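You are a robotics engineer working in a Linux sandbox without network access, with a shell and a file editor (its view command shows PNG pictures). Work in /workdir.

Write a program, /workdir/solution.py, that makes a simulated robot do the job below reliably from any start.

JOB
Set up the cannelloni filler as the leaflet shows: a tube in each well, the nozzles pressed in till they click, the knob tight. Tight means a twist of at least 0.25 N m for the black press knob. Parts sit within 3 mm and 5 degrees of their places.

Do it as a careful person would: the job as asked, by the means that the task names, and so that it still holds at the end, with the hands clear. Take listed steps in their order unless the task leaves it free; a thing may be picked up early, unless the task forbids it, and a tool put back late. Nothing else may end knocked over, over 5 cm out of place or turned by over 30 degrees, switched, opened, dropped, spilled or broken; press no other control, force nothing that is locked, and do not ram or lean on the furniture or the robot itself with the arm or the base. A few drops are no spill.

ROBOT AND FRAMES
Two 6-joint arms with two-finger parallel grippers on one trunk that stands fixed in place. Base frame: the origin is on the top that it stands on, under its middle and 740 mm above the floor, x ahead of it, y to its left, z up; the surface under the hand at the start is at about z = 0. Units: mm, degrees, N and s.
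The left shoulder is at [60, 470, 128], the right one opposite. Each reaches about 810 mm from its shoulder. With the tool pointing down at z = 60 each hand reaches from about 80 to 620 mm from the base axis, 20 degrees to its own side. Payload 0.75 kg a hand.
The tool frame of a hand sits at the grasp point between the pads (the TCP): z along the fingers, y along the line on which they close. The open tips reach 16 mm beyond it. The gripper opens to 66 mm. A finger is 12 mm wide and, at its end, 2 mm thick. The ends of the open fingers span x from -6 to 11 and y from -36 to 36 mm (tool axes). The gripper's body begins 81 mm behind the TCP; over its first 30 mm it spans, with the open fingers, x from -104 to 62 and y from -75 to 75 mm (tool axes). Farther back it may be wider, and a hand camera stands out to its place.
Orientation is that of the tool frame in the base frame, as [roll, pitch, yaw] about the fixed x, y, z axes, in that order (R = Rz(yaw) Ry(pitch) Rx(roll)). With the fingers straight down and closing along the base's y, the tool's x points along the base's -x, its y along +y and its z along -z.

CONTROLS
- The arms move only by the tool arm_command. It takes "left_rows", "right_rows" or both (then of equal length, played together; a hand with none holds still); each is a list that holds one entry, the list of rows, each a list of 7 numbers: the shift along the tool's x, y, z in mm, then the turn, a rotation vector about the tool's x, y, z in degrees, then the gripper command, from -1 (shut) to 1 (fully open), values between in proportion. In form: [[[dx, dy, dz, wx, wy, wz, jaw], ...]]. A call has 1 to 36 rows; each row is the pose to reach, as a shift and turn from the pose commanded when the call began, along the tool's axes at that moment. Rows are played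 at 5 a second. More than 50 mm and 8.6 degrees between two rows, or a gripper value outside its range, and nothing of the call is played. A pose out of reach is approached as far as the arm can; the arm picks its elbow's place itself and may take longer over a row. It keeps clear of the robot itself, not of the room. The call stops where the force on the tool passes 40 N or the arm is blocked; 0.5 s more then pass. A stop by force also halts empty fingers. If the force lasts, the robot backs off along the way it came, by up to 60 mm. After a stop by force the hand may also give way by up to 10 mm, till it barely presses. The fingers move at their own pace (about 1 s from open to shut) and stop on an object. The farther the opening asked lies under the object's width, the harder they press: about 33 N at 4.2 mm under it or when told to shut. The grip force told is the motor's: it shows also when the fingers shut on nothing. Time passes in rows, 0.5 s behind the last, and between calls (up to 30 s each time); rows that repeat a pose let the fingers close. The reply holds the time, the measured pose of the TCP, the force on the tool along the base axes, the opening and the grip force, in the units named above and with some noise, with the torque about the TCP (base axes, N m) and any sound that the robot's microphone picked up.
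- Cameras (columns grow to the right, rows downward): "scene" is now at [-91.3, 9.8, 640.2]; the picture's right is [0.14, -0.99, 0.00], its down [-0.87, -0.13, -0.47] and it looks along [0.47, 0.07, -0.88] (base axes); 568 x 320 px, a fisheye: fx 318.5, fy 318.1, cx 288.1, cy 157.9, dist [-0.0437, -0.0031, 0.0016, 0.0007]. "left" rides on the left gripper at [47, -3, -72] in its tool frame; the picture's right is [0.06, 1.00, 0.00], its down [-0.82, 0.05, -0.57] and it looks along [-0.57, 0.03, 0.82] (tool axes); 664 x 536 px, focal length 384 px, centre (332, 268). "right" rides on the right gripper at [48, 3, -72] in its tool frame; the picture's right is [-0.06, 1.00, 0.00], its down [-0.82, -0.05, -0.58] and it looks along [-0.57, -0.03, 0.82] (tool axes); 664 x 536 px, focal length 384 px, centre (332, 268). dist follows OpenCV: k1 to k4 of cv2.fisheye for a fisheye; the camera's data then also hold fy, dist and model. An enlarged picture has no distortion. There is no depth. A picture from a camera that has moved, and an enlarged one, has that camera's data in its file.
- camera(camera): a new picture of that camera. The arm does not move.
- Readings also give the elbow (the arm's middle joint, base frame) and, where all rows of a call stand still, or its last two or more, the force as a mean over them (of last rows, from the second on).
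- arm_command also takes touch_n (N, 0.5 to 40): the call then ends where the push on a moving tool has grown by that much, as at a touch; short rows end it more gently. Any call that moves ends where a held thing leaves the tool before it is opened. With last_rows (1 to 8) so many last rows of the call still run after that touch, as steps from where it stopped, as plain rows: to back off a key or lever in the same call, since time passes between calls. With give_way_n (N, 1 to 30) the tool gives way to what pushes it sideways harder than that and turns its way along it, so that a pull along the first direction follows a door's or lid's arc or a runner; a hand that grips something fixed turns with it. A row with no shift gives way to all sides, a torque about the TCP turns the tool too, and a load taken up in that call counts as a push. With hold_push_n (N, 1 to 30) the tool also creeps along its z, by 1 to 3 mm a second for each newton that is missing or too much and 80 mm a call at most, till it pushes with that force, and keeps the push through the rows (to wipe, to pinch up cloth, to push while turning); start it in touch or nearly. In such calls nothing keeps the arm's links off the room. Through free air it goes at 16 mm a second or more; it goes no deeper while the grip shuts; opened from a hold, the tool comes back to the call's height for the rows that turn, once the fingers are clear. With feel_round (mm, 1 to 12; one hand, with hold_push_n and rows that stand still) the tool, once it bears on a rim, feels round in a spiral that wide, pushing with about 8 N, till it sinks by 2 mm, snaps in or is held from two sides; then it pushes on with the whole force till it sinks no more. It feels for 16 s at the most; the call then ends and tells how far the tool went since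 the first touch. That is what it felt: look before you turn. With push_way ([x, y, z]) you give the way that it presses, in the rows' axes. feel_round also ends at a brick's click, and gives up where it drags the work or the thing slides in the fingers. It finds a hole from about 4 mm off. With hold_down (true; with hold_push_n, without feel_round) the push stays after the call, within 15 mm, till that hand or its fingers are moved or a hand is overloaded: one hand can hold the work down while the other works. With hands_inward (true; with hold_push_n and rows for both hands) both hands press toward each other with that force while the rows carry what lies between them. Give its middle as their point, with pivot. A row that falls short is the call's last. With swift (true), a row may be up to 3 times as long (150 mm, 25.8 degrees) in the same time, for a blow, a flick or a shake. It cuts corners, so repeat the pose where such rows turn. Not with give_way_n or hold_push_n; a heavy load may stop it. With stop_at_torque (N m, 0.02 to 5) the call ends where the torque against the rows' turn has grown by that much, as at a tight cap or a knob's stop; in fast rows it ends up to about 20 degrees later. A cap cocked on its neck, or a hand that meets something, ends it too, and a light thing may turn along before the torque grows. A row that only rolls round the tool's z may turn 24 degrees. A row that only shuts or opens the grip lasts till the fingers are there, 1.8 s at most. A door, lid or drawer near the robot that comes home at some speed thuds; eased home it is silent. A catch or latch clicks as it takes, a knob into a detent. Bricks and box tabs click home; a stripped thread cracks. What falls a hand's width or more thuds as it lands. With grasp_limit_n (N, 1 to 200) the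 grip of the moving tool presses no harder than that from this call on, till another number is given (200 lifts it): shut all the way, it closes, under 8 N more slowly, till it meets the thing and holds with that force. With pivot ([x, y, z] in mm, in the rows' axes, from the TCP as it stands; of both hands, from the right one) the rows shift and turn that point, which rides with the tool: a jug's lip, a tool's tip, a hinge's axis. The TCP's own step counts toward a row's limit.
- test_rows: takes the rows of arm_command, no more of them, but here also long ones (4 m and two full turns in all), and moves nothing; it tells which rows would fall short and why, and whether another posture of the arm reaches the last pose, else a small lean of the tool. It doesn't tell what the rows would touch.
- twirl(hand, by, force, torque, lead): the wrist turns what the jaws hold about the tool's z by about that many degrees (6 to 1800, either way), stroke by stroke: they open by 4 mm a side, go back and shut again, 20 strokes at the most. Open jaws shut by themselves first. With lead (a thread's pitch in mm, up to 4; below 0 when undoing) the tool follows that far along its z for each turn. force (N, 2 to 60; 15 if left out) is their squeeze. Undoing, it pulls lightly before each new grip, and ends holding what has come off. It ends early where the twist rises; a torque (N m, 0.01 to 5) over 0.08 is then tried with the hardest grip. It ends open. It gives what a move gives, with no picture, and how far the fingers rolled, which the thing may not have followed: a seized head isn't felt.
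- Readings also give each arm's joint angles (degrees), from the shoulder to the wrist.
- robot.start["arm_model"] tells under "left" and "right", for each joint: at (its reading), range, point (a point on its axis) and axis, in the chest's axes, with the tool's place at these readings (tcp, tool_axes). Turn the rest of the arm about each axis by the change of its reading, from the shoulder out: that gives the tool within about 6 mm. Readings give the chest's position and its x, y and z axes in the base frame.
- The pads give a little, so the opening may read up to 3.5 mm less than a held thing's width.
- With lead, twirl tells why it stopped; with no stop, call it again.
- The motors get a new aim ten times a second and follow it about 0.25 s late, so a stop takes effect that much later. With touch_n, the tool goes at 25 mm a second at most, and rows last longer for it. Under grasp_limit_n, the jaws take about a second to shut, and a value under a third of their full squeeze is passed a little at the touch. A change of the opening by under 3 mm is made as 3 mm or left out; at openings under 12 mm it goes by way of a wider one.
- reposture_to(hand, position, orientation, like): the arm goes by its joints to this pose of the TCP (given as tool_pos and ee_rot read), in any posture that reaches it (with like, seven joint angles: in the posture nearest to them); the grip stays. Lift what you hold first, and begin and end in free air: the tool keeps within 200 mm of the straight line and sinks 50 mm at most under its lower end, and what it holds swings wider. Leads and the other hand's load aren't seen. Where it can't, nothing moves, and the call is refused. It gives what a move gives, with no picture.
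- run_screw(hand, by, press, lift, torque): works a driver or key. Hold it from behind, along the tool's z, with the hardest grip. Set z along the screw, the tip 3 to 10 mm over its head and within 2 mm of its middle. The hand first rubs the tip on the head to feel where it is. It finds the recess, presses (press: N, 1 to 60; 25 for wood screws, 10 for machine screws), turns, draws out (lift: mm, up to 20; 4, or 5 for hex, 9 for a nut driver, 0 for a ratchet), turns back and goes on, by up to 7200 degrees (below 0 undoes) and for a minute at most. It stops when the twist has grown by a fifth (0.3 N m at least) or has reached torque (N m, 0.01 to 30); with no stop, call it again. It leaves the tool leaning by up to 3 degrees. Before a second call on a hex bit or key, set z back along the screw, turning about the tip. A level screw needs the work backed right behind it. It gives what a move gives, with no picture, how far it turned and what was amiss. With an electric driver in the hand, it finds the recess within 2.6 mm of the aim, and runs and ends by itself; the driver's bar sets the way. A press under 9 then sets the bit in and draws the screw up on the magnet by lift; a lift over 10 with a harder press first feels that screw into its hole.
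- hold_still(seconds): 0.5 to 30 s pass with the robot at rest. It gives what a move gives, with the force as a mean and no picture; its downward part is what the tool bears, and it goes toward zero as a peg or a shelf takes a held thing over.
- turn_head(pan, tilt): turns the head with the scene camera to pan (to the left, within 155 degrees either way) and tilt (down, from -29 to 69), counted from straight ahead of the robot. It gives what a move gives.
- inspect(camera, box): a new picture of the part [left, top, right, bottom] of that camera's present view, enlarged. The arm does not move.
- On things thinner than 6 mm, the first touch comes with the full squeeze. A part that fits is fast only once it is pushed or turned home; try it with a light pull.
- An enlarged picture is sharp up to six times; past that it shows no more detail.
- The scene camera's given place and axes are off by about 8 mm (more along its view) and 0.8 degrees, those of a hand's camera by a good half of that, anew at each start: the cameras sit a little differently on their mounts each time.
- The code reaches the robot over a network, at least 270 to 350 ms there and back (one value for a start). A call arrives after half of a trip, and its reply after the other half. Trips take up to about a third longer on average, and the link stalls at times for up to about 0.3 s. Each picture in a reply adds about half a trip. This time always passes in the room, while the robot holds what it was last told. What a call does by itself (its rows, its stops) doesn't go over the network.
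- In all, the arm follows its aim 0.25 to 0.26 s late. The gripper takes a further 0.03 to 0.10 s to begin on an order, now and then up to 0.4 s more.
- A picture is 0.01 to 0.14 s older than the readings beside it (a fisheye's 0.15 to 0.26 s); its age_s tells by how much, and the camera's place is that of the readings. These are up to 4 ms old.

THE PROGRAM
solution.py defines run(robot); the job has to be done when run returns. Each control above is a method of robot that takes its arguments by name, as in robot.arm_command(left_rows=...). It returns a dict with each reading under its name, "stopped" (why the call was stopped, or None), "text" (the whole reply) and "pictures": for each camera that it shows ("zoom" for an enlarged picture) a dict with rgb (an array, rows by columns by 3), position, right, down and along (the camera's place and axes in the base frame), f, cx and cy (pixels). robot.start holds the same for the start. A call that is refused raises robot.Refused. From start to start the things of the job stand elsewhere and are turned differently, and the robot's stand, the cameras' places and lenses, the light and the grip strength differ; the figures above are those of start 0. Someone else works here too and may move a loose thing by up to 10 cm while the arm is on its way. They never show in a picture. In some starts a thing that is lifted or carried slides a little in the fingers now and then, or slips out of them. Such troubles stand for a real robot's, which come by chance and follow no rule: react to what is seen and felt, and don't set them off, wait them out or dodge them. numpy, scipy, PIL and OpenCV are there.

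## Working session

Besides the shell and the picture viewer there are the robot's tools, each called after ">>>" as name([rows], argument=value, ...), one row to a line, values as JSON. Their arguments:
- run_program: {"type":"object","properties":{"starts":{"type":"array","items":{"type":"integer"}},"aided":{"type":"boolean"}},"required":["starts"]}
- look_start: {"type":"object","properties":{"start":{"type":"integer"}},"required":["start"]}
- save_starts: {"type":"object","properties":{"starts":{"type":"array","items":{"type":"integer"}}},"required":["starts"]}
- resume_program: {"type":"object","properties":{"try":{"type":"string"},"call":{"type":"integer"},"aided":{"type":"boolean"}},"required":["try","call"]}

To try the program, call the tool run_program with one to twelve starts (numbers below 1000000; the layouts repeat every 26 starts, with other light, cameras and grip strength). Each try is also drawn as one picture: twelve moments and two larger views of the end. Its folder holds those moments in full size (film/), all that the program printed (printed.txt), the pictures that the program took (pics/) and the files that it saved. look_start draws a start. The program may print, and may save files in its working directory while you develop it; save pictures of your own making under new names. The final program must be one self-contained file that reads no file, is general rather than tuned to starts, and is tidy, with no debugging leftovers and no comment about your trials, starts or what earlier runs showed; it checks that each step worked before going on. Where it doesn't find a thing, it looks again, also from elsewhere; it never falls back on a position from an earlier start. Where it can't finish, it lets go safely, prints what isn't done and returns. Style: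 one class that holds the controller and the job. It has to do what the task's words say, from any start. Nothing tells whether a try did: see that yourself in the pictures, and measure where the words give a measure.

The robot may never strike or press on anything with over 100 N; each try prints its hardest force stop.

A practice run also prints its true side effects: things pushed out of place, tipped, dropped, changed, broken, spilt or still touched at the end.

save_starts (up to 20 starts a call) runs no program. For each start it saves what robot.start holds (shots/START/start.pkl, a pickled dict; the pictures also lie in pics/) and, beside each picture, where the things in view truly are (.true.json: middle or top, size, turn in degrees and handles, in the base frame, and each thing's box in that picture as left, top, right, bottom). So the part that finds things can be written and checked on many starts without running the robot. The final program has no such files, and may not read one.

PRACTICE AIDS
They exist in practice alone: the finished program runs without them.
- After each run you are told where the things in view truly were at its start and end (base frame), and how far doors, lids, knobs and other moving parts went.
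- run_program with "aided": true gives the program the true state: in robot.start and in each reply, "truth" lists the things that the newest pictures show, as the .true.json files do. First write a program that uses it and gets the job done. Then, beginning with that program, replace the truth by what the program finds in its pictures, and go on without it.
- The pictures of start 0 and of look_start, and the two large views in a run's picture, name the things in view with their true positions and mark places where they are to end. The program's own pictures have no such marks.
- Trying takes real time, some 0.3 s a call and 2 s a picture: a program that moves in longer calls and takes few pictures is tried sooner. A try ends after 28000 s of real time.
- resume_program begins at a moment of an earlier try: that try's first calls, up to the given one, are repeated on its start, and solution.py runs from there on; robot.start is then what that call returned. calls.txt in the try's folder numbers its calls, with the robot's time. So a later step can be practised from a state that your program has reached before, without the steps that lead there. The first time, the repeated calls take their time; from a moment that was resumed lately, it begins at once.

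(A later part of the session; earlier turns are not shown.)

```bash
cd /workdir && cat src/5_job.py
```

```text
    # ---- Planning how to take a part and where to put it.

    def the(self, kind):
        return next(thing for thing in self.things if thing.kind == kind)

    def seats(self, kind):
        """The places of a kind of part, in the base's frame."""
        return [shift(x, y, PARTS[kind].seat) for x, y in (six(WELL_CIRCLE) if SHAPES[kind].count == 6 else [(0, 0)])]

    def slots(self, kind):
        """The thing that the kind of part is fitted to, and the free places in its frame."""
        anchor = self.the(PARTS[kind].on)
        places = shift(z=-PARTS[anchor.kind].seat if anchor.kind in PARTS else 0) @ self.seats(kind)
        taken = [thing.pose[:2, 3] for thing in self.things if thing.kind == kind and thing.placed]
        return anchor, [place for place in places if all(norm((anchor.pose @ place)[:2, 3] - spot) > 20 for spot in taken)]

    def on_filler(self, shape, pose):
        return norm((apply(pose, shape.middle) - self.base.pose[:3, 3])[:2]) < 100 and not at_rest(shape, pose)

    def grips(self, kind, tilts, height=None):
        """Poses of the tool in the part's frame, by lean and by azimuth, and a cost for each lean."""
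        part = PARTS[kind]
        sides = (1, -1) if part.aside else (1,)
        leans = [shift(0, side * part.aside, height or part.height) @ turn(Y, 180 + tilt) @ shift(*-PAD)
                 for tilt in tilts for side in sides]
        return turn(Z, AZIMUTHS) @ np.array(leans)[:, None], np.repeat(0.3 * np.arange(len(tilts)), len(sides))[:, None]

    def effort(self, arm, stages, opening, leeway):
        """A cost for going through the stages, each an array of tool poses: infinite where the arm can't."""
        q = self.solve(arm, np.array(stages))
        margin, dread = joint_margin(q - arm.offset).min(0), self.dread(arm, stages[0])
        room = np.where((margin > -leeway) & (dread < 2.2), 30.0, -np.inf)
        for stage in q:
            free = room > 2 - leeway
            if free.any():
                room[free] = np.minimum(room[free], self.clearance(arm, stage[free], opening)[0])
        cost = 10 / room.clip(2, 12) + 6 / (margin.clip(0) + 3) + (2 - room).clip(0) + (-margin).clip(0) + 3 * dread
        cost += 0.25 * (28 - q[0, ..., 2]).clip(0)  # nearly stretched, the arm overshoots
        return np.where(room > 2 - leeway, cost, np.inf)

    def dread(self, arm, tools):
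        """About how many setbacks the arm has had with its tool in such a pose."""
        count = np.zeros(tools.shape[:-2])
        for snag in [pose for which, pose in self.snags if which is arm]:
            alike = np.exp(((tools[..., :3, :3] * snag[:3, :3]).sum((-1, -2)) - 3) / 0.2)
            count += alike * (norm(tools[..., :2, 3] - snag[:2, 3], axis=-1) < 40)
        return count

    def pick_effort(self, arm, kind, tools, leeway=0.0):
        part = PARTS[kind]
        stages = [tools @ shift(z=-back) for back in (0, STANDOFF / 2, STANDOFF)] + [shift(z=25) @ tools]
        cost = self.effort(arm, stages, part.width + part.slack, leeway) + 6 * abs(tools[..., Z, Y])
        fine = np.isfinite(cost)
        cost[fine] += np.where(self.catches(part, tools[fine]), np.inf, 0)
        return cost

    def catches(self, part, tools):
        """For each pose of the tool: whether the fingers, in closing on the part, would catch a piece of the filler."""
        ways = np.arange(part.width / 2 + 1.5, (part.width + part.slack) / 2, 2)
        points = apply(tools, [(PAD[X], side * way, z) for way in ways for side in (-1, 1) for z in (14, 0, -20)])
        gaps = [distance(thing.shape, apply(inverse(thing.pose), points.reshape(-1, 3))) for thing in self.things if thing.placed]
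        return np.reshape(gaps, (len(gaps), *points.shape[:2])).min((0, 2), initial=1) < 0

    def place_effort(self, arm, kind, tools, leeway=0.0):
        part = PARTS[kind]
        heights = np.linspace(0, self.hover(kind), 2 + int(self.hover(kind) / 35))
        stages = [shift(z=height) @ tools for height in heights] + [tools @ shift(z=-28)]
        return self.effort(arm, stages, part.width + 9, leeway)

    def hover(self, kind):
        """How high over its seat a part is held for the last look."""
        return (ROD_TOP + 10 if kind == 'barrel' else PARTS[kind].entry + 14) - PARTS[kind].seat

    def stances(self, kind, pose):
        """The poses that a part may be taken to have: some can go in with either end up."""
        return [pose, overturned(SHAPES[kind], pose)] if SHAPES[kind].reversible and tilt_of(pose) > 45 else [pose]

    def placements(self, kind):
        """For each arm and free place: the cost of each grip for putting the part there. Awkward places come first."""
        anchor, slots = self.slots(kind)
        grips, penalty = self.grips(kind, PARTS[kind].tilts)
        period = 6 if kind == 'disc' else 1
        options = []
        for slot in slots:
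            costs = [self.place_effort(arm, kind, anchor.pose @ slot @ grips) + penalty for arm in self.arms]
            costs = [np.tile(cost.reshape(len(cost), -1, period).min(1), len(AZIMUTHS) // period) for cost in costs]
            ease = sum(np.isfinite(cost).any(1).sum() for cost in costs)
            options += [Record(arm=arm, slot=slot, cost=cost + 0.5 * ease) for arm, cost in zip(self.arms, costs)]
        return options

    def direct_plans(self, kind, pose, placements):
        """The ways to take a part at the pose straight to a place, each the best of its sort."""
        grips = self.grips(kind, PARTS[kind].tilts)[0]
        plans = []
        for stance in self.stances(kind, pose):
            for arm in self.arms:
                wanted = [option for option in placements if option.arm is arm and np.isfinite(option.cost).any()]
                picks = self.pick_effort(arm, kind, stance @ grips) if wanted else None
                for option in wanted:
                    cost = picks + option.cost
                    best = np.unravel_index(cost.argmin(), cost.shape)
                    if np.isfinite(cost[best]):
                        plans.append(Record(cost=cost[best], arm=arm, stance=stance, grip=grips[best], leeway=0.0, slot=option.slot))
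        return plans

    def free_spots(self, kind, thing):
        """Poses in which the part could be laid on the table, the roomiest within both arms' reach first."""
        shape = SHAPES[kind]
        spots = grid([110, 480, -390, 400], 30) + [0, 0, 5]
        others = [(other.shape, other.pose) for other in self.things if other is not thing] + self.robot_parts([])
        room = np.min([distance(other, apply(inverse(pose), spots)) for other, pose in others], 0) - norm(shape.skin[:, :2], axis=1).max()
        merit = room.clip(None, 70) - 0.15 * np.max([norm(spots - shoulder(hand), axis=1) for hand in SIDE], 0)
        chosen = []
        for i in np.argsort(-merit):
            if room[i] > 25 and all(norm(spots[i] - spots[j]) > 55 for j in chosen):
                chosen.append(i)
        rest = shape.rests[0]
        if tilt_of(thing.pose) > 125:  # upside down, it first has to come onto its side
            rest = (100, -apply(resting(shape, (100, 0)), shape.skin)[:, Z].min())
        return [shift(*spots[i, :2]) @ resting(shape, rest, yaw) for i in chosen[:14] for yaw in range(0, 360, 45 if rest[0] else 360)]

    def relay_picks(self, thing, leeway=0.0):
        """The best grips for moving a part, for each arm and stance that has one. With leeway, any grip is tried."""
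        kind = thing.kind
        grips, penalty = self.grips(kind, RELAY_TILTS if tilt_of(thing.pose) > 45 else PARTS[kind].tilts + (20, 0))
        if leeway:
            top = thing.shape.skin[:, Z].max()
            grips, penalty = np.vstack([self.grips(kind, ALL_TILTS, height)[0] for height in (None, top - 11, top / 2 + 1)]), 0
        picks = []
        for arm in self.arms:
            for stance in self.stances(kind, thing.pose):
                cost = self.pick_effort(arm, kind, stance @ grips, leeway) + penalty / 3
                rows = np.isfinite(cost).any(1)
                picks += [Record(arm=arm, stance=stance, grips=grips[rows], cost=cost[rows], leeway=leeway)] * bool(rows.any())
        return picks

    def relay_plan(self, thing, picks, placements):
        """A way to lay the part where, and so that, it can then be taken straight to a place."""
        kind, home = thing.kind, thing.pose
        plans = []
        for spot in self.free_spots(kind, thing) if picks else []:
            thing.pose = spot
            onward = 0.0
            if at_rest(thing.shape, spot):
                onward = min((plan.cost for plan in self.direct_plans(kind, spot, placements)), default=np.inf)
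            for pick in picks if np.isfinite(onward) else []:
                cost = pick.cost + self.pick_effort(pick.arm, kind, spot @ pick.grips).min(1, keepdims=True) + onward
                best = np.unravel_index(cost.argmin(), cost.shape)
                if np.isfinite(cost[best]):
                    plans.append(Record(cost=cost[best], arm=pick.arm, stance=pick.stance, grip=pick.grips[best],
                                        leeway=pick.leeway, thing=thing, slot=None, spot=spot))
            if len(plans) >= 6:
                break
        thing.pose = home
        return cheapest(plans)

    def early_plan(self, kind):
        """A way to move a later part out of a corner that the growing filler would close."""
        present, plans = self.things, []
        for later in STEPS[STEPS.index(kind) + 1:]:
            built = [Record(kind=earlier, shape=SHAPES[earlier], pose=self.base.pose @ seat, placed=True)
                     for earlier in STEPS[:STEPS.index(later)] for seat in self.seats(earlier)]
            for thing in self.loose(later):
                near = norm(thing.pose[:2, 3] - self.base.pose[:2, 3]) < 190 + thing.shape.radius
                picks = self.relay_picks(thing) if near else []
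                if picks:
                    self.things = built + present
                    now, then = (min((pick.cost.min() for pick in some), default=np.inf) for some in (picks, self.relay_picks(thing)))
                    if then > now + 2.5:
                        plans.append(self.relay_plan(thing, picks, self.placements(later)))
                    self.things = present
        return cheapest(plans)

    def plan(self, kind):
        """The best way to get on with a kind of part: straight to a place, else by way of the table, else with less room."""
        placements, loose = self.placements(kind), self.loose(kind)
        loose = [thing for thing in loose if self.on_filler(thing.shape, thing.pose)] or loose
        plan = cheapest(Record(thing=thing, **vars(plan)) for thing in loose for plan in self.direct_plans(kind, thing.pose, placements))
        for leeway in (0, 0.5, 2.5, 5):
            plan = plan or cheapest(self.relay_plan(thing, self.relay_picks(thing, leeway), placements) for thing in loose)
        return plan

    # ---- Taking a part.

    def look_round(self, arm, thing):
        """Measures a part and its neighbours from close by."""
        view = self.hand_view(arm)
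        middle = apply(thing.pose, thing.shape.middle)
        fit = self.refit(view, thing, 5)
        if thing.kind == 'knob' or thing.kind == 'nozzle' and abs(tilt_of(thing.pose) - 90) > 45:
            thing.pose = overturned(thing.shape, thing.pose)  # from afar it looks the same with either end up
            fit = max(fit, self.refit(view, thing, 5),
                      key=lambda fit: fit.merit + 150 * (thing.kind == 'knob' and hub_agrees(view, fit.pose)))
        if fit.share < 0.62 or fit.count < 35:
            self.disbelieve(thing)
            self.discover([view], [thing.kind], area_round(middle, 120))
            raise RuntimeError('the %s is not where it was' % thing.kind)
        thing.pose = fit.pose
        for other in [other for kind in STEPS for other in self.loose(kind) if other is not thing]:
            if norm(other.pose[:3, 3] - middle) < 160 + other.shape.radius and self.shown(view, other) > 0.7:
                fit = self.refit(view, other, 4)
                if fit.share > 0.75 and fit.count > 40:
                    other.pose = fit.pose

    def pick(self, plan):
        """Takes up a part, and tells whether the plan still holds."""
        arm, thing, part = plan.arm, plan.thing, PARTS[plan.thing.kind]
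        self.snags.append((arm, plan.stance @ plan.grip))  # stays if the arm doesn't get there
        self.travel(arm, self.solve(arm, plan.stance @ plan.grip @ shift(z=-STANDOFF)), part.width + part.slack)
        self.snags.pop()
        believed = thing.pose
        self.look_round(arm, thing)
        stance = thing.pose @ inverse(believed) @ plan.stance
        if tilt_of(stance) < 45 and thing.kind != 'disc':
            stance = stance @ turn(Z, -untwist(inverse(plan.stance) @ stance)[5])
        spins = np.array([0, -4, 4, -8, 8, -14, 14, -20, 20] if thing.kind != 'disc' else [0, -3, 3])
        grips = turn(Z, spins) @ plan.grip
        cost = self.pick_effort(arm, thing.kind, stance @ grips, plan.leeway + 1.5) + 0.03 * abs(spins)
        if not np.isfinite(cost.min()):
            return False
        grip = grips[cost.argmin()]
        tool = stance @ grip
        self.trim(arm)
        if norm(apply(inverse(tool) @ self.tool(arm), PAD)[:2] - PAD[:2]) > 25:
            self.cross(arm, self.solve(arm, tool @ shift(z=-STANDOFF)))
        self.glide(arm, tool @ shift(z=-26))
        self.trim(arm)
        self.glide(arm, tool, 8.0)
        if norm(apply(self.tool(arm), PAD) - apply(tool, PAD)) > 7:
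            raise RuntimeError('something is in the way of the fingers')
        self.settle(arm, PAD, apply(tool, PAD), *((0.9, 1.3) if arm.goal[2] > 56 else (1.4, 1.7)))
        self.set_jaws(arm, 0.0, grasp_limit_n=part.force)
        if not self.holds(arm, thing) or self.width(arm) > part.width + 2.5:
            if not at_rest(thing.shape, thing.pose):
                self.back_off(arm)
                self.disbelieve(thing)
            raise RuntimeError('the fingers missed the %s' % thing.kind)
        arm.held, arm.grip = thing, inverse(stance) @ self.tool(arm)
        arm.grip = arm.grip @ shift(y=apply(inverse(arm.grip), apply(grip, PAD))[Y])
        self.lift(arm)
        self.measure_grip(arm, self.hand_view(arm))
        if norm(apply(arm.grip - grip, PAD)) < 9 or not at_rest(thing.shape, stance):
            return True
        self.glide(arm, stance @ arm.grip, 5.0)  # it has slid to the fingers' ends, and is put back to be taken anew
        self.let_go(arm)
        thing.pose = stance
        return False

    def lift(self, arm):
        """Raises the held part straight up, off the table or out of the filler."""
        thing, height = arm.held, 25.0
        pose = self.tool(arm) @ inverse(arm.grip)
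        if self.on_filler(thing.shape, pose):
            height = max(PARTS[thing.kind].seat + self.hover(thing.kind) - apply(pose, thing.shape.skin)[:, Z].min(), 3)
< truncated lines 256-325 >
... == 'barrel':
            self.square(arm)
        self.let_go(arm)
        self.check(arm, thing, seen @ slot, anchor, slot)

    def best_spin(self, arm, frame, places):
        cost = self.place_effort(arm, arm.held.kind, frame @ places @ arm.grip, 5.0)
        if not np.isfinite(cost.min()):
            raise RuntimeError('the %s cannot be put in as it is held' % arm.held.kind)
        return places[cost.argmin()]

    def lower(self, arm, seat):
        """Lowers the held part to its seat, with a halt just past each edge that may catch it. Tells whether it got there."""
        kind, part = arm.held.kind, PARTS[arm.held.kind]
        foot, depth = inverse(arm.grip)[:3, 3], part.entry - part.seat
        halts = [(depth - 8, 4.5)] + [(ROD_STEP - part.seat - 11, 7)] * (kind in ('sleeve', 'disc'))
        last = halts[-1][0]
        halts += [(height, 10) for height in np.linspace(last, -1.5, 2 + int((last + 8) / 45))[1:]]
        for k, (height, lag) in enumerate(halts):
            if k == 0 or depth < 20:
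                self.nudge(arm, foot, seat[:3, 3] + [0, 0, height])
            else:
                self.glide(arm, shift(z=height) @ seat @ arm.grip, 6.0)
            limit = seat[Z, 3] + height + lag
            if kind == 'barrel' and k == 0 or part.entry == ROD_TOP and apply(self.tool(arm), foot)[Z] > limit:
                self.wiggle(arm, foot)
            if apply(self.tool(arm), foot)[Z] > limit:
                return False
        return True

    def is_down(self, arm, seat):
        self.measure_grip(arm, self.hand_view(arm))
        return arm.held.pose[Z, 3] - seat[Z, 3] < 4.5

    def press(self, arm, seat, true_seat):
        """Pushes the held nozzle home till it clicks, leaves it over its tube (the disc turns with it) and tells whether it holds."""
        if not self.lower(arm, seat):
            return False
        foot, rest, aside = inverse(arm.grip)[:3, 3], arm.order, 0.0
        round_ = np.cross([0, 0, 1], seat[:3, 3] - self.base.pose[:3, 3]) / WELL_CIRCLE
        for force in (7, 12, 16, 20, 23, 26, 29, 31, 33, 35):
            if arm.held.placed or norm(self.reply[arm.hand + '_ft_force']) > 32:
                break
            aside = np.clip(aside + 1.2 * round_ @ (true_seat[:3, 3] - apply(self.tool(arm), foot)), -7, 7)
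            self.push(arm, foot, aside * round_ - [0, 0, force], rest)
        self.push(arm, foot, np.zeros(3), rest)
        if not arm.held.placed:
            return False
        for _ in range(4):
            self.trim(arm)
            place = apply(self.tool(arm), foot)
            error = round_ @ (true_seat[:3, 3] - place)
            if abs(error) < 0.9 or not arm.held.placed:
                break
            self.nudge(arm, foot, place + error * round_)
        return arm.held.placed

    def square(self, arm):
        """Turns the disc by the held, seated barrel till its nozzles stand over the wells."""
        for _ in range(5):
            disc = self.measure_disc(self.hand_view(arm), rim=False)
            if abs(self.skew(disc)) < 1.1:
                break
            self.trim(arm)
            self.glide(arm, disc @ turn(Z, -self.skew(disc)) @ shift(z=-1) @ inverse(disc) @ self.tool(arm), 3.0)

    def let_go(self, arm):
        thing = arm.held
        thing.pose, arm.held = self.tool(arm) @ inverse(arm.grip), None
        self.set_jaws(arm, PARTS[thing.kind].width + 9)
        self.glide(arm, self.tool(arm, arm.goal) @ shift(z=-STANDOFF), 10.0)

    def check(self, arm, thing, seat, anchor, slot):
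        """Looks whether a part that was let go sits in its place. The barrel has to be seen whole for that."""
        limits, square = [4.5, 4, 4], True
        if thing.kind == 'barrel':
            options = self.viewpoints(arm, apply(seat, thing.shape.middle), (190, 220, 250), 20)
            self.travel(arm, options[norm(options - arm.goal, axis=1).argmin()], FULL_OPENING)
        view = self.hand_view(arm)
        if thing.kind == 'barrel':
            disc = self.measure_disc(view, rim=False)
            seat, limits, square = disc @ slot, [3, 2.6, 3], abs(self.skew(disc)) < 2.5
        fit = locate(self.without(view, thing), thing.shape, seat, seat, [1.5, 1.5, 2.5, 1, 1, 2], blur=1.2)
        if fit.share < 0.7:
            wider = locate(self.without(view, thing), thing.shape, seat, seat, [5, 5, 8, 8, 8, 5], blur=2.0, tries=8000)
            fit = wider if wider.share > fit.share + 0.12 else fit
        errors = np.array([norm(fit.change[:2]), abs(fit.change[Z]), norm(fit.change[3:5])])
        thing.pose = fit.pose
        if thing.kind != 'nozzle':
            thing.placed = bool(fit.share > 0.48 and (errors < limits).all() and square)
        if not thing.placed:
            if fit.share < 0.6:
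                self.forget(thing)
            raise RuntimeError('the %s is not in its place' % thing.kind)
        if thing.kind == 'nozzle':
            self.measure_anchor(view, anchor)
        thing.pose = anchor.pose @ slot @ turn(Z, fit.change[5])

    def lay(self, arm, spots):
        """Sets the held part down on the table, at the handiest of the spots."""
        thing = arm.held
        places = (np.array(spots)[:, None] @ turn(Z, AZIMUTHS)).reshape(-1, 4, 4)
        cost = self.pick_effort(arm, thing.kind, places @ arm.grip, 4.0)
        if not np.isfinite(cost.min()):
            raise RuntimeError('the %s cannot be set down as it is held' % thing.kind)
        spot = places[cost.argmin()]
        self.travel(arm, self.solve(arm, shift(z=25) @ spot @ arm.grip))
        self.measure_grip(arm, self.hand_view(arm))
        middle, target = apply(inverse(arm.grip), thing.shape.middle), apply(spot, thing.shape.middle)
        self.trim(arm)
        self.glide(arm, shift(z=7) @ spot @ arm.grip, 8.0)
        self.trim(arm)
        self.nudge(arm, middle, target - [0, 0, 1])
        self.let_go(arm)
        thing.pose = shift(*(apply(thing.pose, thing.shape.middle) - target)[:2]) @ spot
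        if not at_rest(thing.shape, spot):
            self.forget(thing)
            self.search()

    # ---- Tightening the knob.

    def over_knob(self, arm, knob, rise=0.0, wound=-STROKE / 2):
        """The tool's pose round the knob or above it, with the wrist so wound, as nearly along the rod as a bent elbow allows."""
        point = apply(knob.pose, [0, 0, PARTS['knob'].height + rise])
        x, y, _ = point - shoulder(arm.hand)
        leans = turn(Z, np.degrees(np.arctan2(y, x))) @ turn(Y, 180 - np.arange(0, 6 + rise / 3, 0.25))
        q = self.solve(arm, shift(*point) @ leans @ shift(*-AXLE))
        q[:, 5] = arm.offset[5] + SIDE[arm.hand] * wound
        return self.tool(arm, q[np.argmax(joint_margin(q - arm.offset).clip(None, 6))])

    def roll(self, arm, angle, step, **options):
        """Turns the tool about its axis, clockwise as seen from behind, by about step degrees a row."""
        change = SIDE[arm.hand] * angle * np.eye(6)[5]
        arm.goal = arm.goal + change
        self.send(arm, arm.order + np.linspace(0, 1, 2 + int(abs(angle) / step))[1:, None] * change, **options)

    def measure_knob(self, arm, knob):
        view = self.without(self.hand_view(arm), knob, self.base)
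        for spread, tries in ((1.2, 600), (6, 4000)):
            fits = [locate(view, knob.shape, knob.pose @ turn(Z, spin), knob.pose, [spread, spread, 1.5, 0.4, 0.4, 5], 1.2, tries)
                    for spin in (0, 15, 30)]
            fit = max(fits, key=lambda fit: fit.merit)
            if fit.share > 0.6:
                break
        if fit.share < 0.45:
            raise RuntimeError('the knob is not to be seen on the rod')
        knob.pose = shift(*fit.pose[:3, 3]) @ turn(Z, untwist(fit.pose)[5])

    def torque(self, arm):
        return self.reply[arm.hand + '_wrist_torque'][Z]

    def wound(self, arm):
        """How far the wrist is turned clockwise from its middle."""
        return SIDE[arm.hand] * self.reading(arm)[5]

    def snug(self, arm):
        """Turns the knob on in small steps while it resists, and tells whether it came tight."""
        self.set_jaws(arm, 0.0, grasp_limit_n=200)
        easy = 0
        while easy < 4 and self.wound(arm) < 160:
            self.roll(arm, 3.5, 2)
            if self.torque(arm) > KNOB_TWIST:
                return True
            easy = easy + 1 if self.torque(arm) < 0.14 else 0
        self.set_jaws(arm, 0.0, grasp_limit_n=KNOB_SQUEEZE)
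        return False

    def stroke(self, arm):
        """Grips the knob, turns it through the wrist's range and lets go. Tells whether it came tight."""
        self.set_jaws(arm, 0.0, grasp_limit_n=KNOB_SQUEEZE)
        if not self.holds(arm, self.the('knob')):
            raise RuntimeError('the fingers missed the knob')
        self.nudge(arm, AXLE, apply(self.tool(arm, arm.goal), AXLE) - [0, 0, 1])
        tight = False
        for _ in range(8):
            if tight or self.wound(arm) > STROKE / 2 - 8:
                break
            self.roll(arm, min(STROKE / 2 - self.wound(arm), STROKE / 2), 7, stop_at_torque=0.14)
            tight = bool(self.reply['stopped'] or self.torque(arm) > 0.18) and self.snug(arm)
        self.relax(arm)
        self.set_jaws(arm, PARTS['knob'].width + PARTS['knob'].slack)
        return tight

    def tighten(self):
        """Runs the knob down the rod, stroke by stroke, till it is tight on the piston."""
        knob, part = self.the('knob'), PARTS['knob']
        arm = min(self.arms, key=lambda arm: norm(shoulder(arm.hand) - knob.pose[:3, 3]))
        self.travel(arm, self.solve(arm, self.over_knob(arm, knob) @ shift(x=-30, z=-15)), part.width + part.slack)
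        for _ in range(14):
            self.measure_knob(arm, knob)
            tool = self.over_knob(arm, knob)
            error = apply(tool, AXLE) - apply(self.tool(arm), AXLE)
            if norm(error[:2]) > 1.8 or abs(error[Z]) > 3.5 or tilt_of(inverse(tool) @ self.tool(arm)) > 1.5:
                self.glide(arm, tool, 8.0)
                self.settle(arm, AXLE, apply(tool, AXLE), 1.5, 4.0)
            self.relax(arm)
            tight = self.stroke(arm)
            if tight:
                break
            for angle in [-STROKE / 4 - self.wound(arm) / 2] * 2:
                self.roll(arm, angle, 20)
        self.measure_knob(arm, knob)
        self.glide(arm, self.over_knob(arm, knob, STANDOFF, self.wound(arm)), 8.0)
        self.tight = tight and knob.pose[Z, 3] < KNOB_DOWN + 3
        if not self.tight:
            raise RuntimeError('the knob does not come down tight')

    # ---- The steps.

    def remaining(self, kind):
        return SHAPES[kind].count - sum(thing.kind == kind and thing.placed for thing in self.things)

    def advance(self, kind):
        """Brings one part to its place, or to where it can be taken better."""
        if not self.loose(kind):
            self.search()
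        if not self.loose(kind):
            self.vain_searches += 1
            raise RuntimeError('no %s is to be found' % kind)
        plan = self.early_plan(kind) or self.plan(kind)
        if not plan:
            self.snags = []
            for thing in self.loose(kind) if kind in self.lost else []:
                self.disbelieve(thing)
            raise RuntimeError('no way to take a %s' % kind)
        if self.pick(plan):
            if plan.slot is None:
                self.lay(plan.arm, [plan.spot])
            else:
                self.put(plan.arm, plan.slot)

    def back_off(self, arm):
        """Relieves an arm and draws it out of a tight spot. A nozzle that has clicked stays where it is."""
        if arm.held and arm.held.placed:
            nozzle, arm.held = arm.held, None
            nozzle.pose = min(self.base.pose @ self.seats('nozzle'), key=lambda seat: norm((seat - nozzle.pose)[:2, 3]))
        if arm.held and not self.holds(arm, arm.held):
            arm.held.pose = self.tool(arm) @ inverse(arm.grip)
            self.forget(arm.held)
            arm.held = None
        arm.goal, arm.bias = self.joints(arm), np.zeros(6)
        if arm.held:
            self.lift(arm)
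        elif self.clearance(arm, arm.goal[None], self.width(arm))[0][0] < 15:
            if self.width(arm) > 2 and arm.opening < self.width(arm) + 4:
                self.set_jaws(arm, min(self.width(arm) + 9, FULL_OPENING))
            self.glide(arm, self.tool(arm) @ shift(z=-STANDOFF), 10.0)

    def empty_hand(self, arm):
        self.back_off(arm)
        if arm.held:
            self.lay(arm, self.free_spots(arm.held.kind, arm.held))

    def set_down(self, arm):
        """Lowers the held part onto whatever lies under it, and lets go."""
        for _ in range(30):
            target = shift(z=-10) @ self.tool(arm, arm.goal)
            self.glide(arm, target, 4.0)
            if self.tool(arm)[Z, 3] > target[Z, 3] + 6:
                break
        self.let_go(arm)

    def recover(self):
        """Empties the hands after a setback and looks over the table again."""
        self.snags += [(arm, self.tool(arm)) for arm in self.arms if not self.parked(arm)]
        for arm in self.arms:
            self.empty_hand(arm)
        if self.ready:
            self.search()

    def to_do(self):
        """The steps that aren't done yet, in their order."""
        return ['preparing'] * (not self.ready) + [kind for kind in STEPS if self.remaining(kind)] + ['tightening'] * (not self.tight)

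    def attempt(self, action, *arguments):
        """Tells whether an action went through without a setback."""
        try:
            action(*arguments)
        except (RuntimeError, self.robot.Refused) as setback:
            print('Setback: %s.' % setback)
            return False
        return True

    def take(self, step):
        if step == 'preparing':
            self.prepare()
        elif step == 'tightening':
            self.tighten()
        else:
            self.advance(step)

    def finish(self):
        """Leaves both hands open, empty and clear of the work."""
        for arm in self.arms:
            if arm.held and not self.attempt(self.empty_hand, arm):
                self.attempt(self.set_down, arm)
            for _ in range(2):
                if self.attempt(self.park, arm):
                    break
                self.attempt(self.back_off, arm)

    def work(self):
        tries, setbacks, upset = Counter(), Counter(), False
        while self.to_do():
            step = self.to_do()[0]
            if setbacks[step] > 9 or tries[step] > 40 or self.vain_searches > 3:
                break
            upset = not ((not upset or self.attempt(self.recover)) and self.attempt(self.take, step))
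            tries[step] += 1
            setbacks[step] += upset
        self.finish()
        left = ['%d %s' % (self.remaining(step), step) if step in STEPS else step for step in self.to_do()]
        print('Not done: %s.' % ', '.join(left) if left else 'The filler is set up.')


def run(robot):
    Filler(robot).work()
```

```bash
cd /workdir && sed -n 250,330p src/5_job.py
```

```text
    def lift(self, arm):
        """Raises the held part straight up, off the table or out of the filler."""
        thing, height = arm.held, 25.0
        pose = self.tool(arm) @ inverse(arm.grip)
        if self.on_filler(thing.shape, pose):
            height = max(PARTS[thing.kind].seat + self.hover(thing.kind) - apply(pose, thing.shape.skin)[:, Z].min(), 3)
        self.glide(arm, shift(z=height) @ self.tool(arm, arm.goal), 8.0)

    # ---- Putting a part down.

    def measure_grip(self, arm, view):
        """Finds how the held part sits in the fingers. A wall between the flat pads may slide, but hardly turns."""
        thing, tool = arm.held, self.tool(arm)
        view, pads, wall = self.without(view, thing), tool @ shift(*PAD), bool(PARTS[thing.kind].aside)
        play = [9, 0.4, 9, 0.5, 0.5, 1] if wall else np.inf
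        fit = refine(view, thing.shape, thing.pose, pads, [1.2, 0.5, 1.2, 0.5, 0.6, 0.5], reaches=(5, 4, 3, 3, 2, 2))
        for sigma, blur, tries in (([2.5, 0.7, 2.5, 1.5, 4, 1.5], 1.2, 2500), ([7, 1, 9, 4, 12, 4], 2.0, 8000)):
            if fit.share < 0.75:
                wider = locate(view, thing.shape, thing.pose, pads, np.minimum(sigma, play), blur, tries)
                fit = max(fit, wider, key=lambda fit: fit.merit if wall else fit.share)
        if fit.share > 0.5:
            thing.pose, arm.grip = fit.pose, inverse(fit.pose) @ tool

    def measure_anchor(self, view, anchor):
        """The pose of a part of the filler as this arm in this posture sees it."""
        if anchor.kind == 'disc':
            return self.measure_disc(view)
        view = self.without(view, anchor)
        if anchor is self.base:
            fit = refine(view, anchor.shape, anchor.pose, anchor.pose, [0.8, 0.8, 0.6, 0.15, 0.15, 0.2])
        else:
            fit = locate(view, anchor.shape, anchor.pose, anchor.pose, [1.2, 1.2, 0.8, 0.15, 0.15, 3], blur=1.5, tries=1200)
        return fit.pose if fit.share > 0.6 and fit.count > 40 else anchor.pose

    def measure_disc(self, view, rim=True):
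        """As measure_anchor. The disc has play on its rod, so its turn is taken up for good."""
        disc, nozzles = self.the('disc'), [thing for thing in self.things if thing.kind == 'nozzle' and thing.placed]
        holes = apply(disc.pose, np.c_[six(WELL_CIRCLE), np.zeros(6)])
        shape = nozzle_disc([norm(holes - nozzle.pose[:3, 3], axis=1).argmin() for nozzle in nozzles], rim)
        fit = locate(self.without(view, disc, *nozzles), shape, disc.pose, disc.pose, [1.2, 1.2, 1, 0.2, 0.2, 3], blur=1.5, tries=1200)
        if fit.share < 0.6 or fit.count < 40:
            return disc.pose
        disc.pose = disc.pose @ turn(Z, fit.change[5])
        return fit.pose

    def skew(self, disc):
        """By how much a pose of the disc is turned from where its holes lie over the wells."""
        return (untwist(inverse(self.base.pose) @ disc)[5] + 30) % 60 - 30

    def put(self, arm, slot):
        """Fits the held part into its place."""
        thing = arm.held
        kind, part = thing.kind, PARTS[thing.kind]
        anchor, hover = self.slots(kind)[0], self.hover(kind)
        spins = turn(Z, np.arange(0, 360, 60 if kind == 'disc' else 5.0))
        slot = self.best_spin(arm, anchor.pose, slot @ spins)
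        self.travel(arm, self.solve(arm, shift(z=hover) @ anchor.pose @ slot @ arm.grip, 17))
        for attempt in range(6):
            view = self.hand_view(arm)
            self.measure_grip(arm, view)
            seen = self.measure_anchor(view, anchor)
            seat = shift(*apply(turn(Z, 100 * attempt), [0.5 * attempt * (attempt > 1), 0, 0])) @ seen @ slot
            gate = shift(z=part.entry - part.seat + 5) @ seat
            self.trim(arm)
            self.glide(arm, gate @ arm.grip, 10.0)
            self.settle(arm, inverse(arm.grip)[:3, 3], gate[:3, 3], 0.7, 2.8)
            if kind == 'nozzle':
                done = self.press(arm, seat, seen @ turn(Z, -self.skew(seen)) @ slot)
            else:
                done = self.lower(arm, seat) and self.is_down(arm, seat)
            if done:
                break
            self.glide(arm, shift(z=hover) @ seat @ arm.grip, 10.0)
        else:
            raise RuntimeError('the %s does not go in' % kind)
        if kind == 'barrel':
            self.square(arm)
        self.let_go(arm)
        self.check(arm, thing, seen @ slot, anchor, slot)

    def best_spin(self, arm, frame, places):
```

```bash
cd /workdir && cat src/1_geometry.py
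```

```text
"""Sets up the cannelloni filler as its leaflet shows.

The head camera finds the parts. Pictures of the filler's base calibrate both arms and their
cameras. Each part is then looked at from close by, picked up, measured in the grip, put in its
place and checked there. Lengths are in mm, angles in degrees, and poses are 4 x 4 matrices.
"""
from collections import Counter
from types import SimpleNamespace as Record

import cv2
import numpy as np
from scipy.spatial import ConvexHull
from scipy.spatial.transform import Rotation

X, Y, Z = 0, 1, 2
norm = np.linalg.norm


# ---- Poses. All of these also take stacks of their arguments.

def shift(x=0.0, y=0.0, z=0.0):
    offset = np.stack(np.broadcast_arrays(x, y, z), -1)
    pose = np.tile(np.eye(4), offset.shape[:-1] + (1, 1))
    pose[..., :3, 3] = offset
    return pose


def turn(axis, angle):
    angle = np.radians(np.asarray(angle, float))
    pose = np.tile(np.eye(4), angle.shape + (1, 1))
    i, j = (axis + 1) % 3, (axis + 2) % 3
    pose[..., i, i] = pose[..., j, j] = np.cos(angle)
    pose[..., j, i], pose[..., i, j] = np.sin(angle), -np.sin(angle)
    return pose


def inverse(pose):
    return np.linalg.inv(pose)


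def twist(vector):
    """The pose given by a shift and a rotation vector."""
    vector = np.array(vector, float)
    pose = shift(vector[..., 0], vector[..., 1], vector[..., 2])
    pose[..., :3, :3] = Rotation.from_rotvec(vector[..., 3:], degrees=True).as_matrix()
    return pose


def untwist(pose):
    rotation = Rotation.from_matrix(pose[..., :3, :3]).as_rotvec(degrees=True)
    return np.concatenate([pose[..., :3, 3], rotation], -1)


def apply(pose, points):
    moved = np.atleast_2d(points) @ pose[..., :3, :3].swapaxes(-1, -2) + pose[..., None, :3, 3]
    return moved if np.ndim(points) > 1 else moved[..., 0, :]


def tilt_of(pose):
    return np.degrees(np.arccos(np.clip(pose[..., 2, 2], -1, 1)))


# ---- The arms.

SIDE = {'left': -1.0, 'right': 1.0}
UPPER_ARM, FOREARM, HAND = np.array([59.6, 0.0, 300.0]), 300.0, 199.65
STRAIGHT = np.degrees(np.arctan2(UPPER_ARM[X], UPPER_ARM[Z]))  # the elbow's angle when the arm is stretched
JOINT_RANGE = np.array([[-100, 100], [-60, 68], [20, 165], [-110, 110], [15, 122], [-171, 171]], float)
CAMERA_MOUNT = {'left': twist([47.2, -2.3, -70.5, -28.15, -26.45, 83.65]),
                'right': twist([47.1, 3.7, -71.8, -26.9, -28.55, 90.2])}
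PAD = np.array([2.5, 0.0, 12.0])  # where the fingers touch what they hold, in the tool frame
AXLE = PAD * [0, 0, 1]  # the same place, on the axis of the wrist's last joint
ELBOW = np.array([15.0, 0.0, 295.0])  # the middle of the elbow's back, in the upper arm's frame
LINK_RADIUS = 36.0
FULL_OPENING = 66.0


def shoulder(hand):
    return np.array([60.0, -470.0 * SIDE[hand], 128.0])


def links(hand, q):
    """Poses of the upper arm, the forearm, the wrist and the tool at the joint angles q."""
    side = SIDE[hand]
    upper = shift(*shoulder(hand)) @ turn(Z, side * q[..., 0]) @ turn(Y, q[..., 1])
    fore = upper @ shift(*UPPER_ARM) @ turn(Y, q[..., 2])
    wrist = fore @ shift(z=FOREARM) @ turn(Z, side * q[..., 3]) @ turn(Y, q[..., 4])
    return upper, fore, wrist, wrist @ turn(Z, side * q[..., 5]) @ shift(z=HAND)


def forward(hand, q):
    return links(hand, q)[3]


def backward(hand, tool, least=0.0):
    """Joint angles for a pose of the tool. Out of reach, the arm points at it with the elbow at its least angle."""
    side, length = SIDE[hand], norm(UPPER_ARM)
    w = tool[..., :3, 3] - HAND * tool[..., :3, 2] - shoulder(hand)
    yaw = np.degrees(np.arctan2(w[..., 1], w[..., 0]))
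    bend = np.arccos(np.clip(((w * w).sum(-1) - length ** 2 - FOREARM ** 2) / (2 * length * FOREARM), -1, 1))
    bend = np.maximum(bend, np.radians(least - STRAIGHT))
    pitch = np.arctan2(np.hypot(w[..., 0], w[..., 1]), w[..., 2]) \
        - np.arctan2(FOREARM * np.sin(bend), length + FOREARM * np.cos(bend))
    q2, q3 = np.degrees(pitch) - STRAIGHT, np.degrees(bend) + STRAIGHT
    m = (turn(Z, yaw) @ turn(Y, q2 + q3)).swapaxes(-1, -2) @ tool
    q4 = np.degrees(np.arctan2(m[..., 1, 2], m[..., 0, 2]))
    q6 = np.degrees(np.arctan2(m[..., 2, 1], -m[..., 2, 0]))
    return np.stack([side * yaw, q2, q3, side * q4, tilt_of(m), side * q6], -1)


def joint_margin(q):
    return np.minimum(q - JOINT_RANGE[:, 0], JOINT_RANGE[:, 1] - q).min(-1)


def gravity_load(hand, q):
    """The torque (N m) that the arm's own weight puts on each joint."""
    def energy(q):
        upper, fore, wrist, _ = links(hand, q)
        return 9.81e-3 * (0.8 * apply(upper, 0.6 * UPPER_ARM) + 0.7 * apply(fore, [0, 0, 150])
                          + 0.8 * apply(wrist, [0, 0, 90]))[..., Z]
    q = q[..., None, :]
    return (energy(q - 0.5 * np.eye(6)) - energy(q + 0.5 * np.eye(6))) / np.radians(1)


# ---- Shapes. Each has edges for the cameras, and solids that hide things and can be hit.

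def circle(r, z, x=0.0, y=0.0, lobe=0.0):
    count = int(np.clip(2 * r, 24, 96)) if not lobe else 64
    a = (np.arange(count) + 0.5) * 2 * np.pi / count
    radius, slope = r + lobe * np.cos(8 * a), -8 * lobe * np.sin(8 * a)
    out, round_ = np.c_[np.cos(a), np.sin(a), 0 * a], np.c_[-np.sin(a), np.cos(a), 0 * a]
    return np.c_[[x, y, z] + radius[:, None] * out, round_ + (slope / radius)[:, None] * out]


def line(a, b, count):
    a, b = np.array(a, float), np.array(b, float)
    t = (np.arange(count)[:, None] + 0.5) / count
    return np.c_[a + t * (b - a), np.tile((b - a) / norm(b - a), (count, 1))]


def loop(corners, count):
    return np.vstack([line(a, b, count) for a, b in zip(corners, np.roll(corners, -1, 0))])


def six(r):
    return [(r * np.cos(k * np.pi / 3), r * np.sin(k * np.pi / 3)) for k in range(6)]


def box(x0, x1, y0, y1, z0, z1):
    return np.array([(x, y, z) for z in (z0, z1) for x, y in ((x0, y0), (x1, y0), (x1, y1), (x0, y1))], float)


def make_shape(edges=(), cones=(), solids=(), hulls=(), **traits):
    """cones: (x, y, z0, r0, z1, r1); solids: rings (x, y, r_in, r_out, z0, z1); hulls: their corners."""
    skin = [np.array(corners, float) for corners in hulls]
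    for x, y, _, r, z0, z1 in solids:
        heights = np.linspace(z0, z1, 2 + int((z1 - z0) / 20))
        skin += [circle(r, z, x, y)[::3, :3] for z in heights]
    skin = np.vstack(skin)
    middle = (skin.min(0) + skin.max(0)) / 2
    traits = {'middle': np.array([0, 0, middle[Z]]), 'colour': None, 'clear': False, 'reversible': False, **traits}
    return Record(edges=np.vstack([np.zeros((0, 6)), *edges]), cones=cones, skin=skin, centre=middle,
                  radius=norm(skin - middle, axis=1).max(), solids=np.array(solids, float).reshape(-1, 6),
                  hulls=[np.unique(ConvexHull(c).equations.round(6), axis=0) for c in hulls], **traits)


def pipe(r_in, r_out, height, **traits):
    return make_shape([circle(r, z) for r in (r_in, r_out) for z in (0, height)],
                      [(0, 0, 0, r_out, height, r_out)], [(0, 0, r_in, r_out, 0, height)], reversible=True, lean=90, **traits)


def distance(shape, points):
    """How far the points, given in the shape's frame, lie outside it."""
    x, y, r_in, r_out, z0, z1 = shape.solids.T[:, :, None]
    r = np.hypot(points[:, X] - x, points[:, Y] - y)
    across = np.maximum(r - r_out, np.where(r_in > 0, r_in - r, -r_out))
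    along = np.maximum(z0 - points[:, Z], points[:, Z] - z1)
    gaps = np.where((across > 0) & (along > 0), np.hypot(across, along), np.maximum(across, along))
    return np.vstack([gaps] + [(points @ h[:, :3].T + h[:, 3]).max(1) for h in shape.hulls]).min(0)


def hides(shape, points, eye, grow):
    """Which of the points the shape, grown a little, hides from the eye (all in its frame)."""
    ray = eye - points
    ray[abs(ray) < 1e-6] = 1e-6
    x, y, r_in, r_out, z0, z1 = shape.solids.T[:, :, None]
    a, b = (z0 - grow - points[:, Z]) / ray[:, Z], (z1 + grow - points[:, Z]) / ray[:, Z]
    t0, t1 = np.maximum(np.minimum(a, b), 0), np.minimum(np.maximum(a, b), 1)
    dx, dy = points[:, X] - x, points[:, Y] - y
    nearest = np.clip(-(dx * ray[:, X] + dy * ray[:, Y]) / (ray[:, X] ** 2 + ray[:, Y] ** 2), t0, t1)
    r0, r1, r_min = (np.hypot(dx + t * ray[:, X], dy + t * ray[:, Y]) for t in (t0, t1, nearest))
    hidden = ((t1 > t0) & (r_min < r_out + grow) & (np.maximum(r0, r1) > r_in - grow)).any(0)
    for planes in shape.hulls:
        speed = ray @ planes[:, :3].T
        t = (grow - planes[:, 3] - points @ planes[:, :3].T) / np.where(abs(speed) < 1e-9, 1e-9, speed)
        hidden |= np.where(speed < 0, t, 0).max(1).clip(0) < np.where(speed >= 0, t, 1).min(1).clip(None, 1)
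    return hidden


FINGER_TIP = np.array([(x, y, 17) for x in (-3, 7.5) for y in (0, 2.5)]
                      + [(x, y, -20) for x in (-16, 15) for y in (3.6, 18)])
FINGER_ROOT = np.vstack([FINGER_TIP[4:], [(x, y, z) for x, z in ((-33, -45), (27, -40), (-33, -70), (25, -70))
                                          for y in (5, 26)]])


def fingers(opening):
    edges, hulls = [], []
    for side in (-1, 1):
        def put(points):
            return (np.array(points) + [0, opening / 2, 0]) * [1, side, 1]
        edges += [line(*put([(7.15, 1.63, 17.93), (14.89, 17.82, -20)]), 24),
                  line(*put([(1.84, -0.1, 16.9), (-1.81, -0.13, 16.88)]), 6),
                  line(*put([(-2.79, -0.02, 15.77), (-15.79, 3.62, -20)]), 24)]
        hulls += [put(FINGER_TIP), put(FINGER_ROOT)]
    return make_shape(edges, hulls=hulls)


WELL_CIRCLE, WELL_TOP, ROD_TOP = 50.0, 30.0, 199.0
ROD_STEP = 149.0  # where the rod widens from its thread to its hexagon


def nozzle_disc(filled=(), rim=True, **traits):
    """The disc with nozzles in the holes of these numbers. Behind the barrel its rim doesn't show."""
    edges = [circle(16, 30), loop([(x, y, 30) for x, y in six(8.3)], 4)] + rim * [circle(78, 0), circle(78, 15), circle(72, 15)]
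    solids = [(0, 0, 7.2, 78, 0, 8), (0, 0, 72, 78, 0, 15), (0, 0, 7.2, 16, 0, 30)]
    for number, (x, y) in enumerate(six(WELL_CIRCLE)):
        edges += [circle(12, 22, x, y), circle(8.3, 23, x, y)] if number in filled else [circle(8.35, 8, x, y)]
        solids += [(x, y, 8.3, 12, 8, 22.5)] * (number in filled)
    return make_shape(edges, rim * [(0, 0, 0, 78, 15, 78)], solids, **traits)


BLOCK = box(-46, 46, -67.5, 67.5, 0, 35)
SHEET = apply(turn(Y, 30.4), box(0, 4, -211.5, 211.5, 0, 302))

# colour: as the cameras see it. count: how many there are. spin: the turn about its axis after
# which it looks the same (0: any). rests: the ways it can lie on the table, as the axis' tilt and the
# middle's height. lean: the greatest tilt at which it is looked for on other things. marks: points that
# show its colour. reversible: it is the same with either end up.
SHAPES = {
    'base': make_shape(
        [circle(r, WELL_TOP, x, y) for x, y in six(WELL_CIRCLE) for r in (16.4, 19.6)]
        + [circle(87.9, 14.1), circle(89.75, 11.5), circle(89.75, 1.9)],
        [(x, y, 19, 19.6, WELL_TOP, 19.6) for x, y in six(WELL_CIRCLE)],
        [(x, y, 16.4, 19.6, 14, WELL_TOP) for x, y in six(WELL_CIRCLE)]
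        + [(0, 0, 0, 89.75, 1.9, 11.5), (0, 0, 0, 87.9, 1.9, 14.1), (0, 0, 0, 8, 14, ROD_STEP), (0, 0, 0, 5, ROD_STEP, ROD_TOP)],
        colour='blue', count=1, spin=60, rests=[(0, 20)], middle=np.array([0, 0, 20.0]),
        marks=np.array([(x, y, 26) for x, y in six(33) + six(67)])),
    'leaflet': make_shape(
        [line(SHEET[0], SHEET[3], 60), line(SHEET[0], SHEET[4], 60), line(SHEET[3], SHEET[7], 60)],
        hulls=[np.vstack([SHEET, SHEET * [1, 1, 0]])], colour='pale', count=1, spin=360, rests=[(0, 0)],
        middle=np.zeros(3), marks=apply(turn(Y, 30.4), [(0, y, 20) for y in range(-195, 200, 30)])),
    'block': make_shape(
        [loop(BLOCK[4:], 16), loop(BLOCK[:4], 10)] + [circle(8.7, 35, x, y)[::2] for x in (-25, 25) for y in (-45.5, 0, 45.5)],
        hulls=[BLOCK], colour='pale', count=1, spin=180, rests=[(0, 17.5)],
        marks=np.array([(x, y, 35) for x in (-40, 0, 40) for y in (-60, -23, 23, 60)])),
    'disc': nozzle_disc(colour='pale', count=1, spin=60, rests=[(0, 15)], lean=45,
                        marks=np.array([(x, y, 8) for x, y in six(30) + six(68)])),
    'piston': make_shape(
        [circle(66, 0), circle(66, 8), circle(15, 40), circle(5.6, 40)], [(0, 0, 0, 66, 8, 66), (0, 0, 10, 15, 40, 15)],
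        [(0, 0, 5.6, 66, 0, 8), (0, 0, 5.6, 15, 0, 40)], colour='blue', count=1, spin=0, rests=[(0, 20)], lean=45,
        marks=np.array([(x, y, 8) for x, y in six(25) + six(58)])),
    'barrel': make_shape(
        [circle(r, z) for r, z in ((66.8, 55), (71, 55), (71, 0))], [], [(0, 0, 66.8, 71, 0, 55)],
        colour='pale', count=1, spin=0, rests=[(0, 27.5), (90, 71)], lean=60, clear=True, reversible=True,
        marks=circle(69, 54)[::6, :3]),
    'tube': pipe(11.55, 14, 90, colour='pale', count=6, spin=0, rests=[(0, 45), (90, 14)],
                 marks=np.array([(x, y, z) for x, y in six(7)[::2] for z in (8, 30, 50, 70)])),
    'sleeve': pipe(8.7, 14, 96, colour='black', count=1, spin=0, rests=[(0, 48), (90, 14)],
                   marks=np.array([(x, y, z) for x, y in six(7)[::2] for z in (8, 35, 60, 88)])),
    'nozzle': make_shape(
        [circle(5.5, 0), circle(4.05, 0), circle(6, 28), circle(12, 28), circle(12, 42), circle(8.3, 43)],
        [(0, 0, 0, 5.5, 18, 8.2), (0, 0, 18, 8.2, 28, 8.2), (0, 0, 28, 12, 42, 12)],
        [(0, 0, 4.5, 5.5, 0, 9), (0, 0, 5.2, 6.8, 9, 18), (0, 0, 6, 8.2, 18, 28), (0, 0, 8.3, 12, 28, 42.5)],
        colour='red', count=6, spin=0, rests=[(77, 10.3), (180, 21.5), (0, 21.5)], lean=180,
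        middle=np.array([0, 0, 21.5]),
        marks=np.array([(x, y, z) for r, z in ((2, 4), (4, 14), (5, 24), (9, 36)) for x, y in six(r)[::2]])),
    'knob': make_shape(
        [circle(19.7, 19, lobe=-1.1), circle(19.7, 5.3, lobe=-1.1), circle(4.7, 19), circle(9.6, 0), circle(4.7, 0)], [],
        [(0, 0, 4.7, 19.5, 5.3, 19), (0, 0, 4.7, 9.6, 0, 5.3)],
        colour='black', count=1, spin=45, rests=[(0, 9.5), (180, 9.5), (90, 19.2)], lean=180,
        marks=np.array([(x, y, z) for x, y in six(13) for z in (8, 16)])),
}
ARM_BASE = make_shape(solids=[(0, 0, 0, 75, 0, 160), (0, 0, 0, 108, 0, 22)], hulls=[box(-220, 0, -60, 60, 0, 70)])
SHOULDER_ZONE = make_shape(solids=[(0, 0, 0, 102, 75, 215)])  # the robot keeps its hands out of it
ARM_LINKS = [make_shape(hulls=[box(*size)]) for size in
             ((-35, 75, -38, 38, -30, 335), (-35, 35, -35, 35, -30, 335), (-45, 45, -45, 45, 0, 70), (-130, 65, -80, 80, -135, 18))]
HEAD_POLE = make_shape(solids=[(0, 0, 0, 52, 0, 70)],
                       hulls=[np.vstack([box(-25, 25, -22, 22, 0, 1), box(-150, -85, -22, 22, 540, 541)])])


def stuffed(*size):
    """Balls (x, y, z, radius) that fill a box, with its corners."""
    corners = box(*size)
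    r = np.ptp(corners, axis=0).min() / 2
    axes = [np.linspace(a + r, b - r, 1 + int(np.ceil((b - a - 2 * r) / (1.3 * r)))) for a, b in zip(size[::2], size[1::2])]
    centres = np.stack(np.meshgrid(*axes), -1).reshape(-1, 3)
    return np.vstack([np.c_[centres, np.full(len(centres), r)], np.c_[corners, np.zeros(8)]])


def hand_balls(opening):
    """The gripper with its camera and wrist as balls in the tool frame."""
    ends = [np.vstack([end, (end[:2] + end[2:]) / 2]) for end in (FINGER_TIP[:4], FINGER_TIP[4:])]
    tip = np.vstack([ends[0] + t * (ends[1] - ends[0]) for t in (0, 0.15, 0.3, 0.5, 0.75, 1)] + [FINGER_ROOT[4:]])
    finger = np.vstack([np.c_[tip, np.zeros(len(tip))], [(x, 15, z, 11) for x in (-20, -3, 14) for z in (-40, -58)]])
    finger = finger + [0, opening / 2, 0, 0]
    return np.vstack([finger, finger * [1, -1, 1, 1], stuffed(-35, 27, -78, 78, -105, -72), stuffed(37, 62, -11, 11, -90, -66),
                      stuffed(-104, -35, -25, 25, -125, -81), stuffed(-130, -35, -25, 25, -145, -100),
                      [(-12, 0, z, 42) for z in (-125, -160, -200)], [(0, 0, z, 37) for z in (-140, -160, -180)]])


def through(waypoints, count):
    """Samples of the straight pieces between waypoints, count to a piece."""
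    pieces = [np.linspace(a, b, count + 1)[1:] for a, b in zip(waypoints, waypoints[1:])]
    return np.vstack([waypoints[0], *pieces])
```

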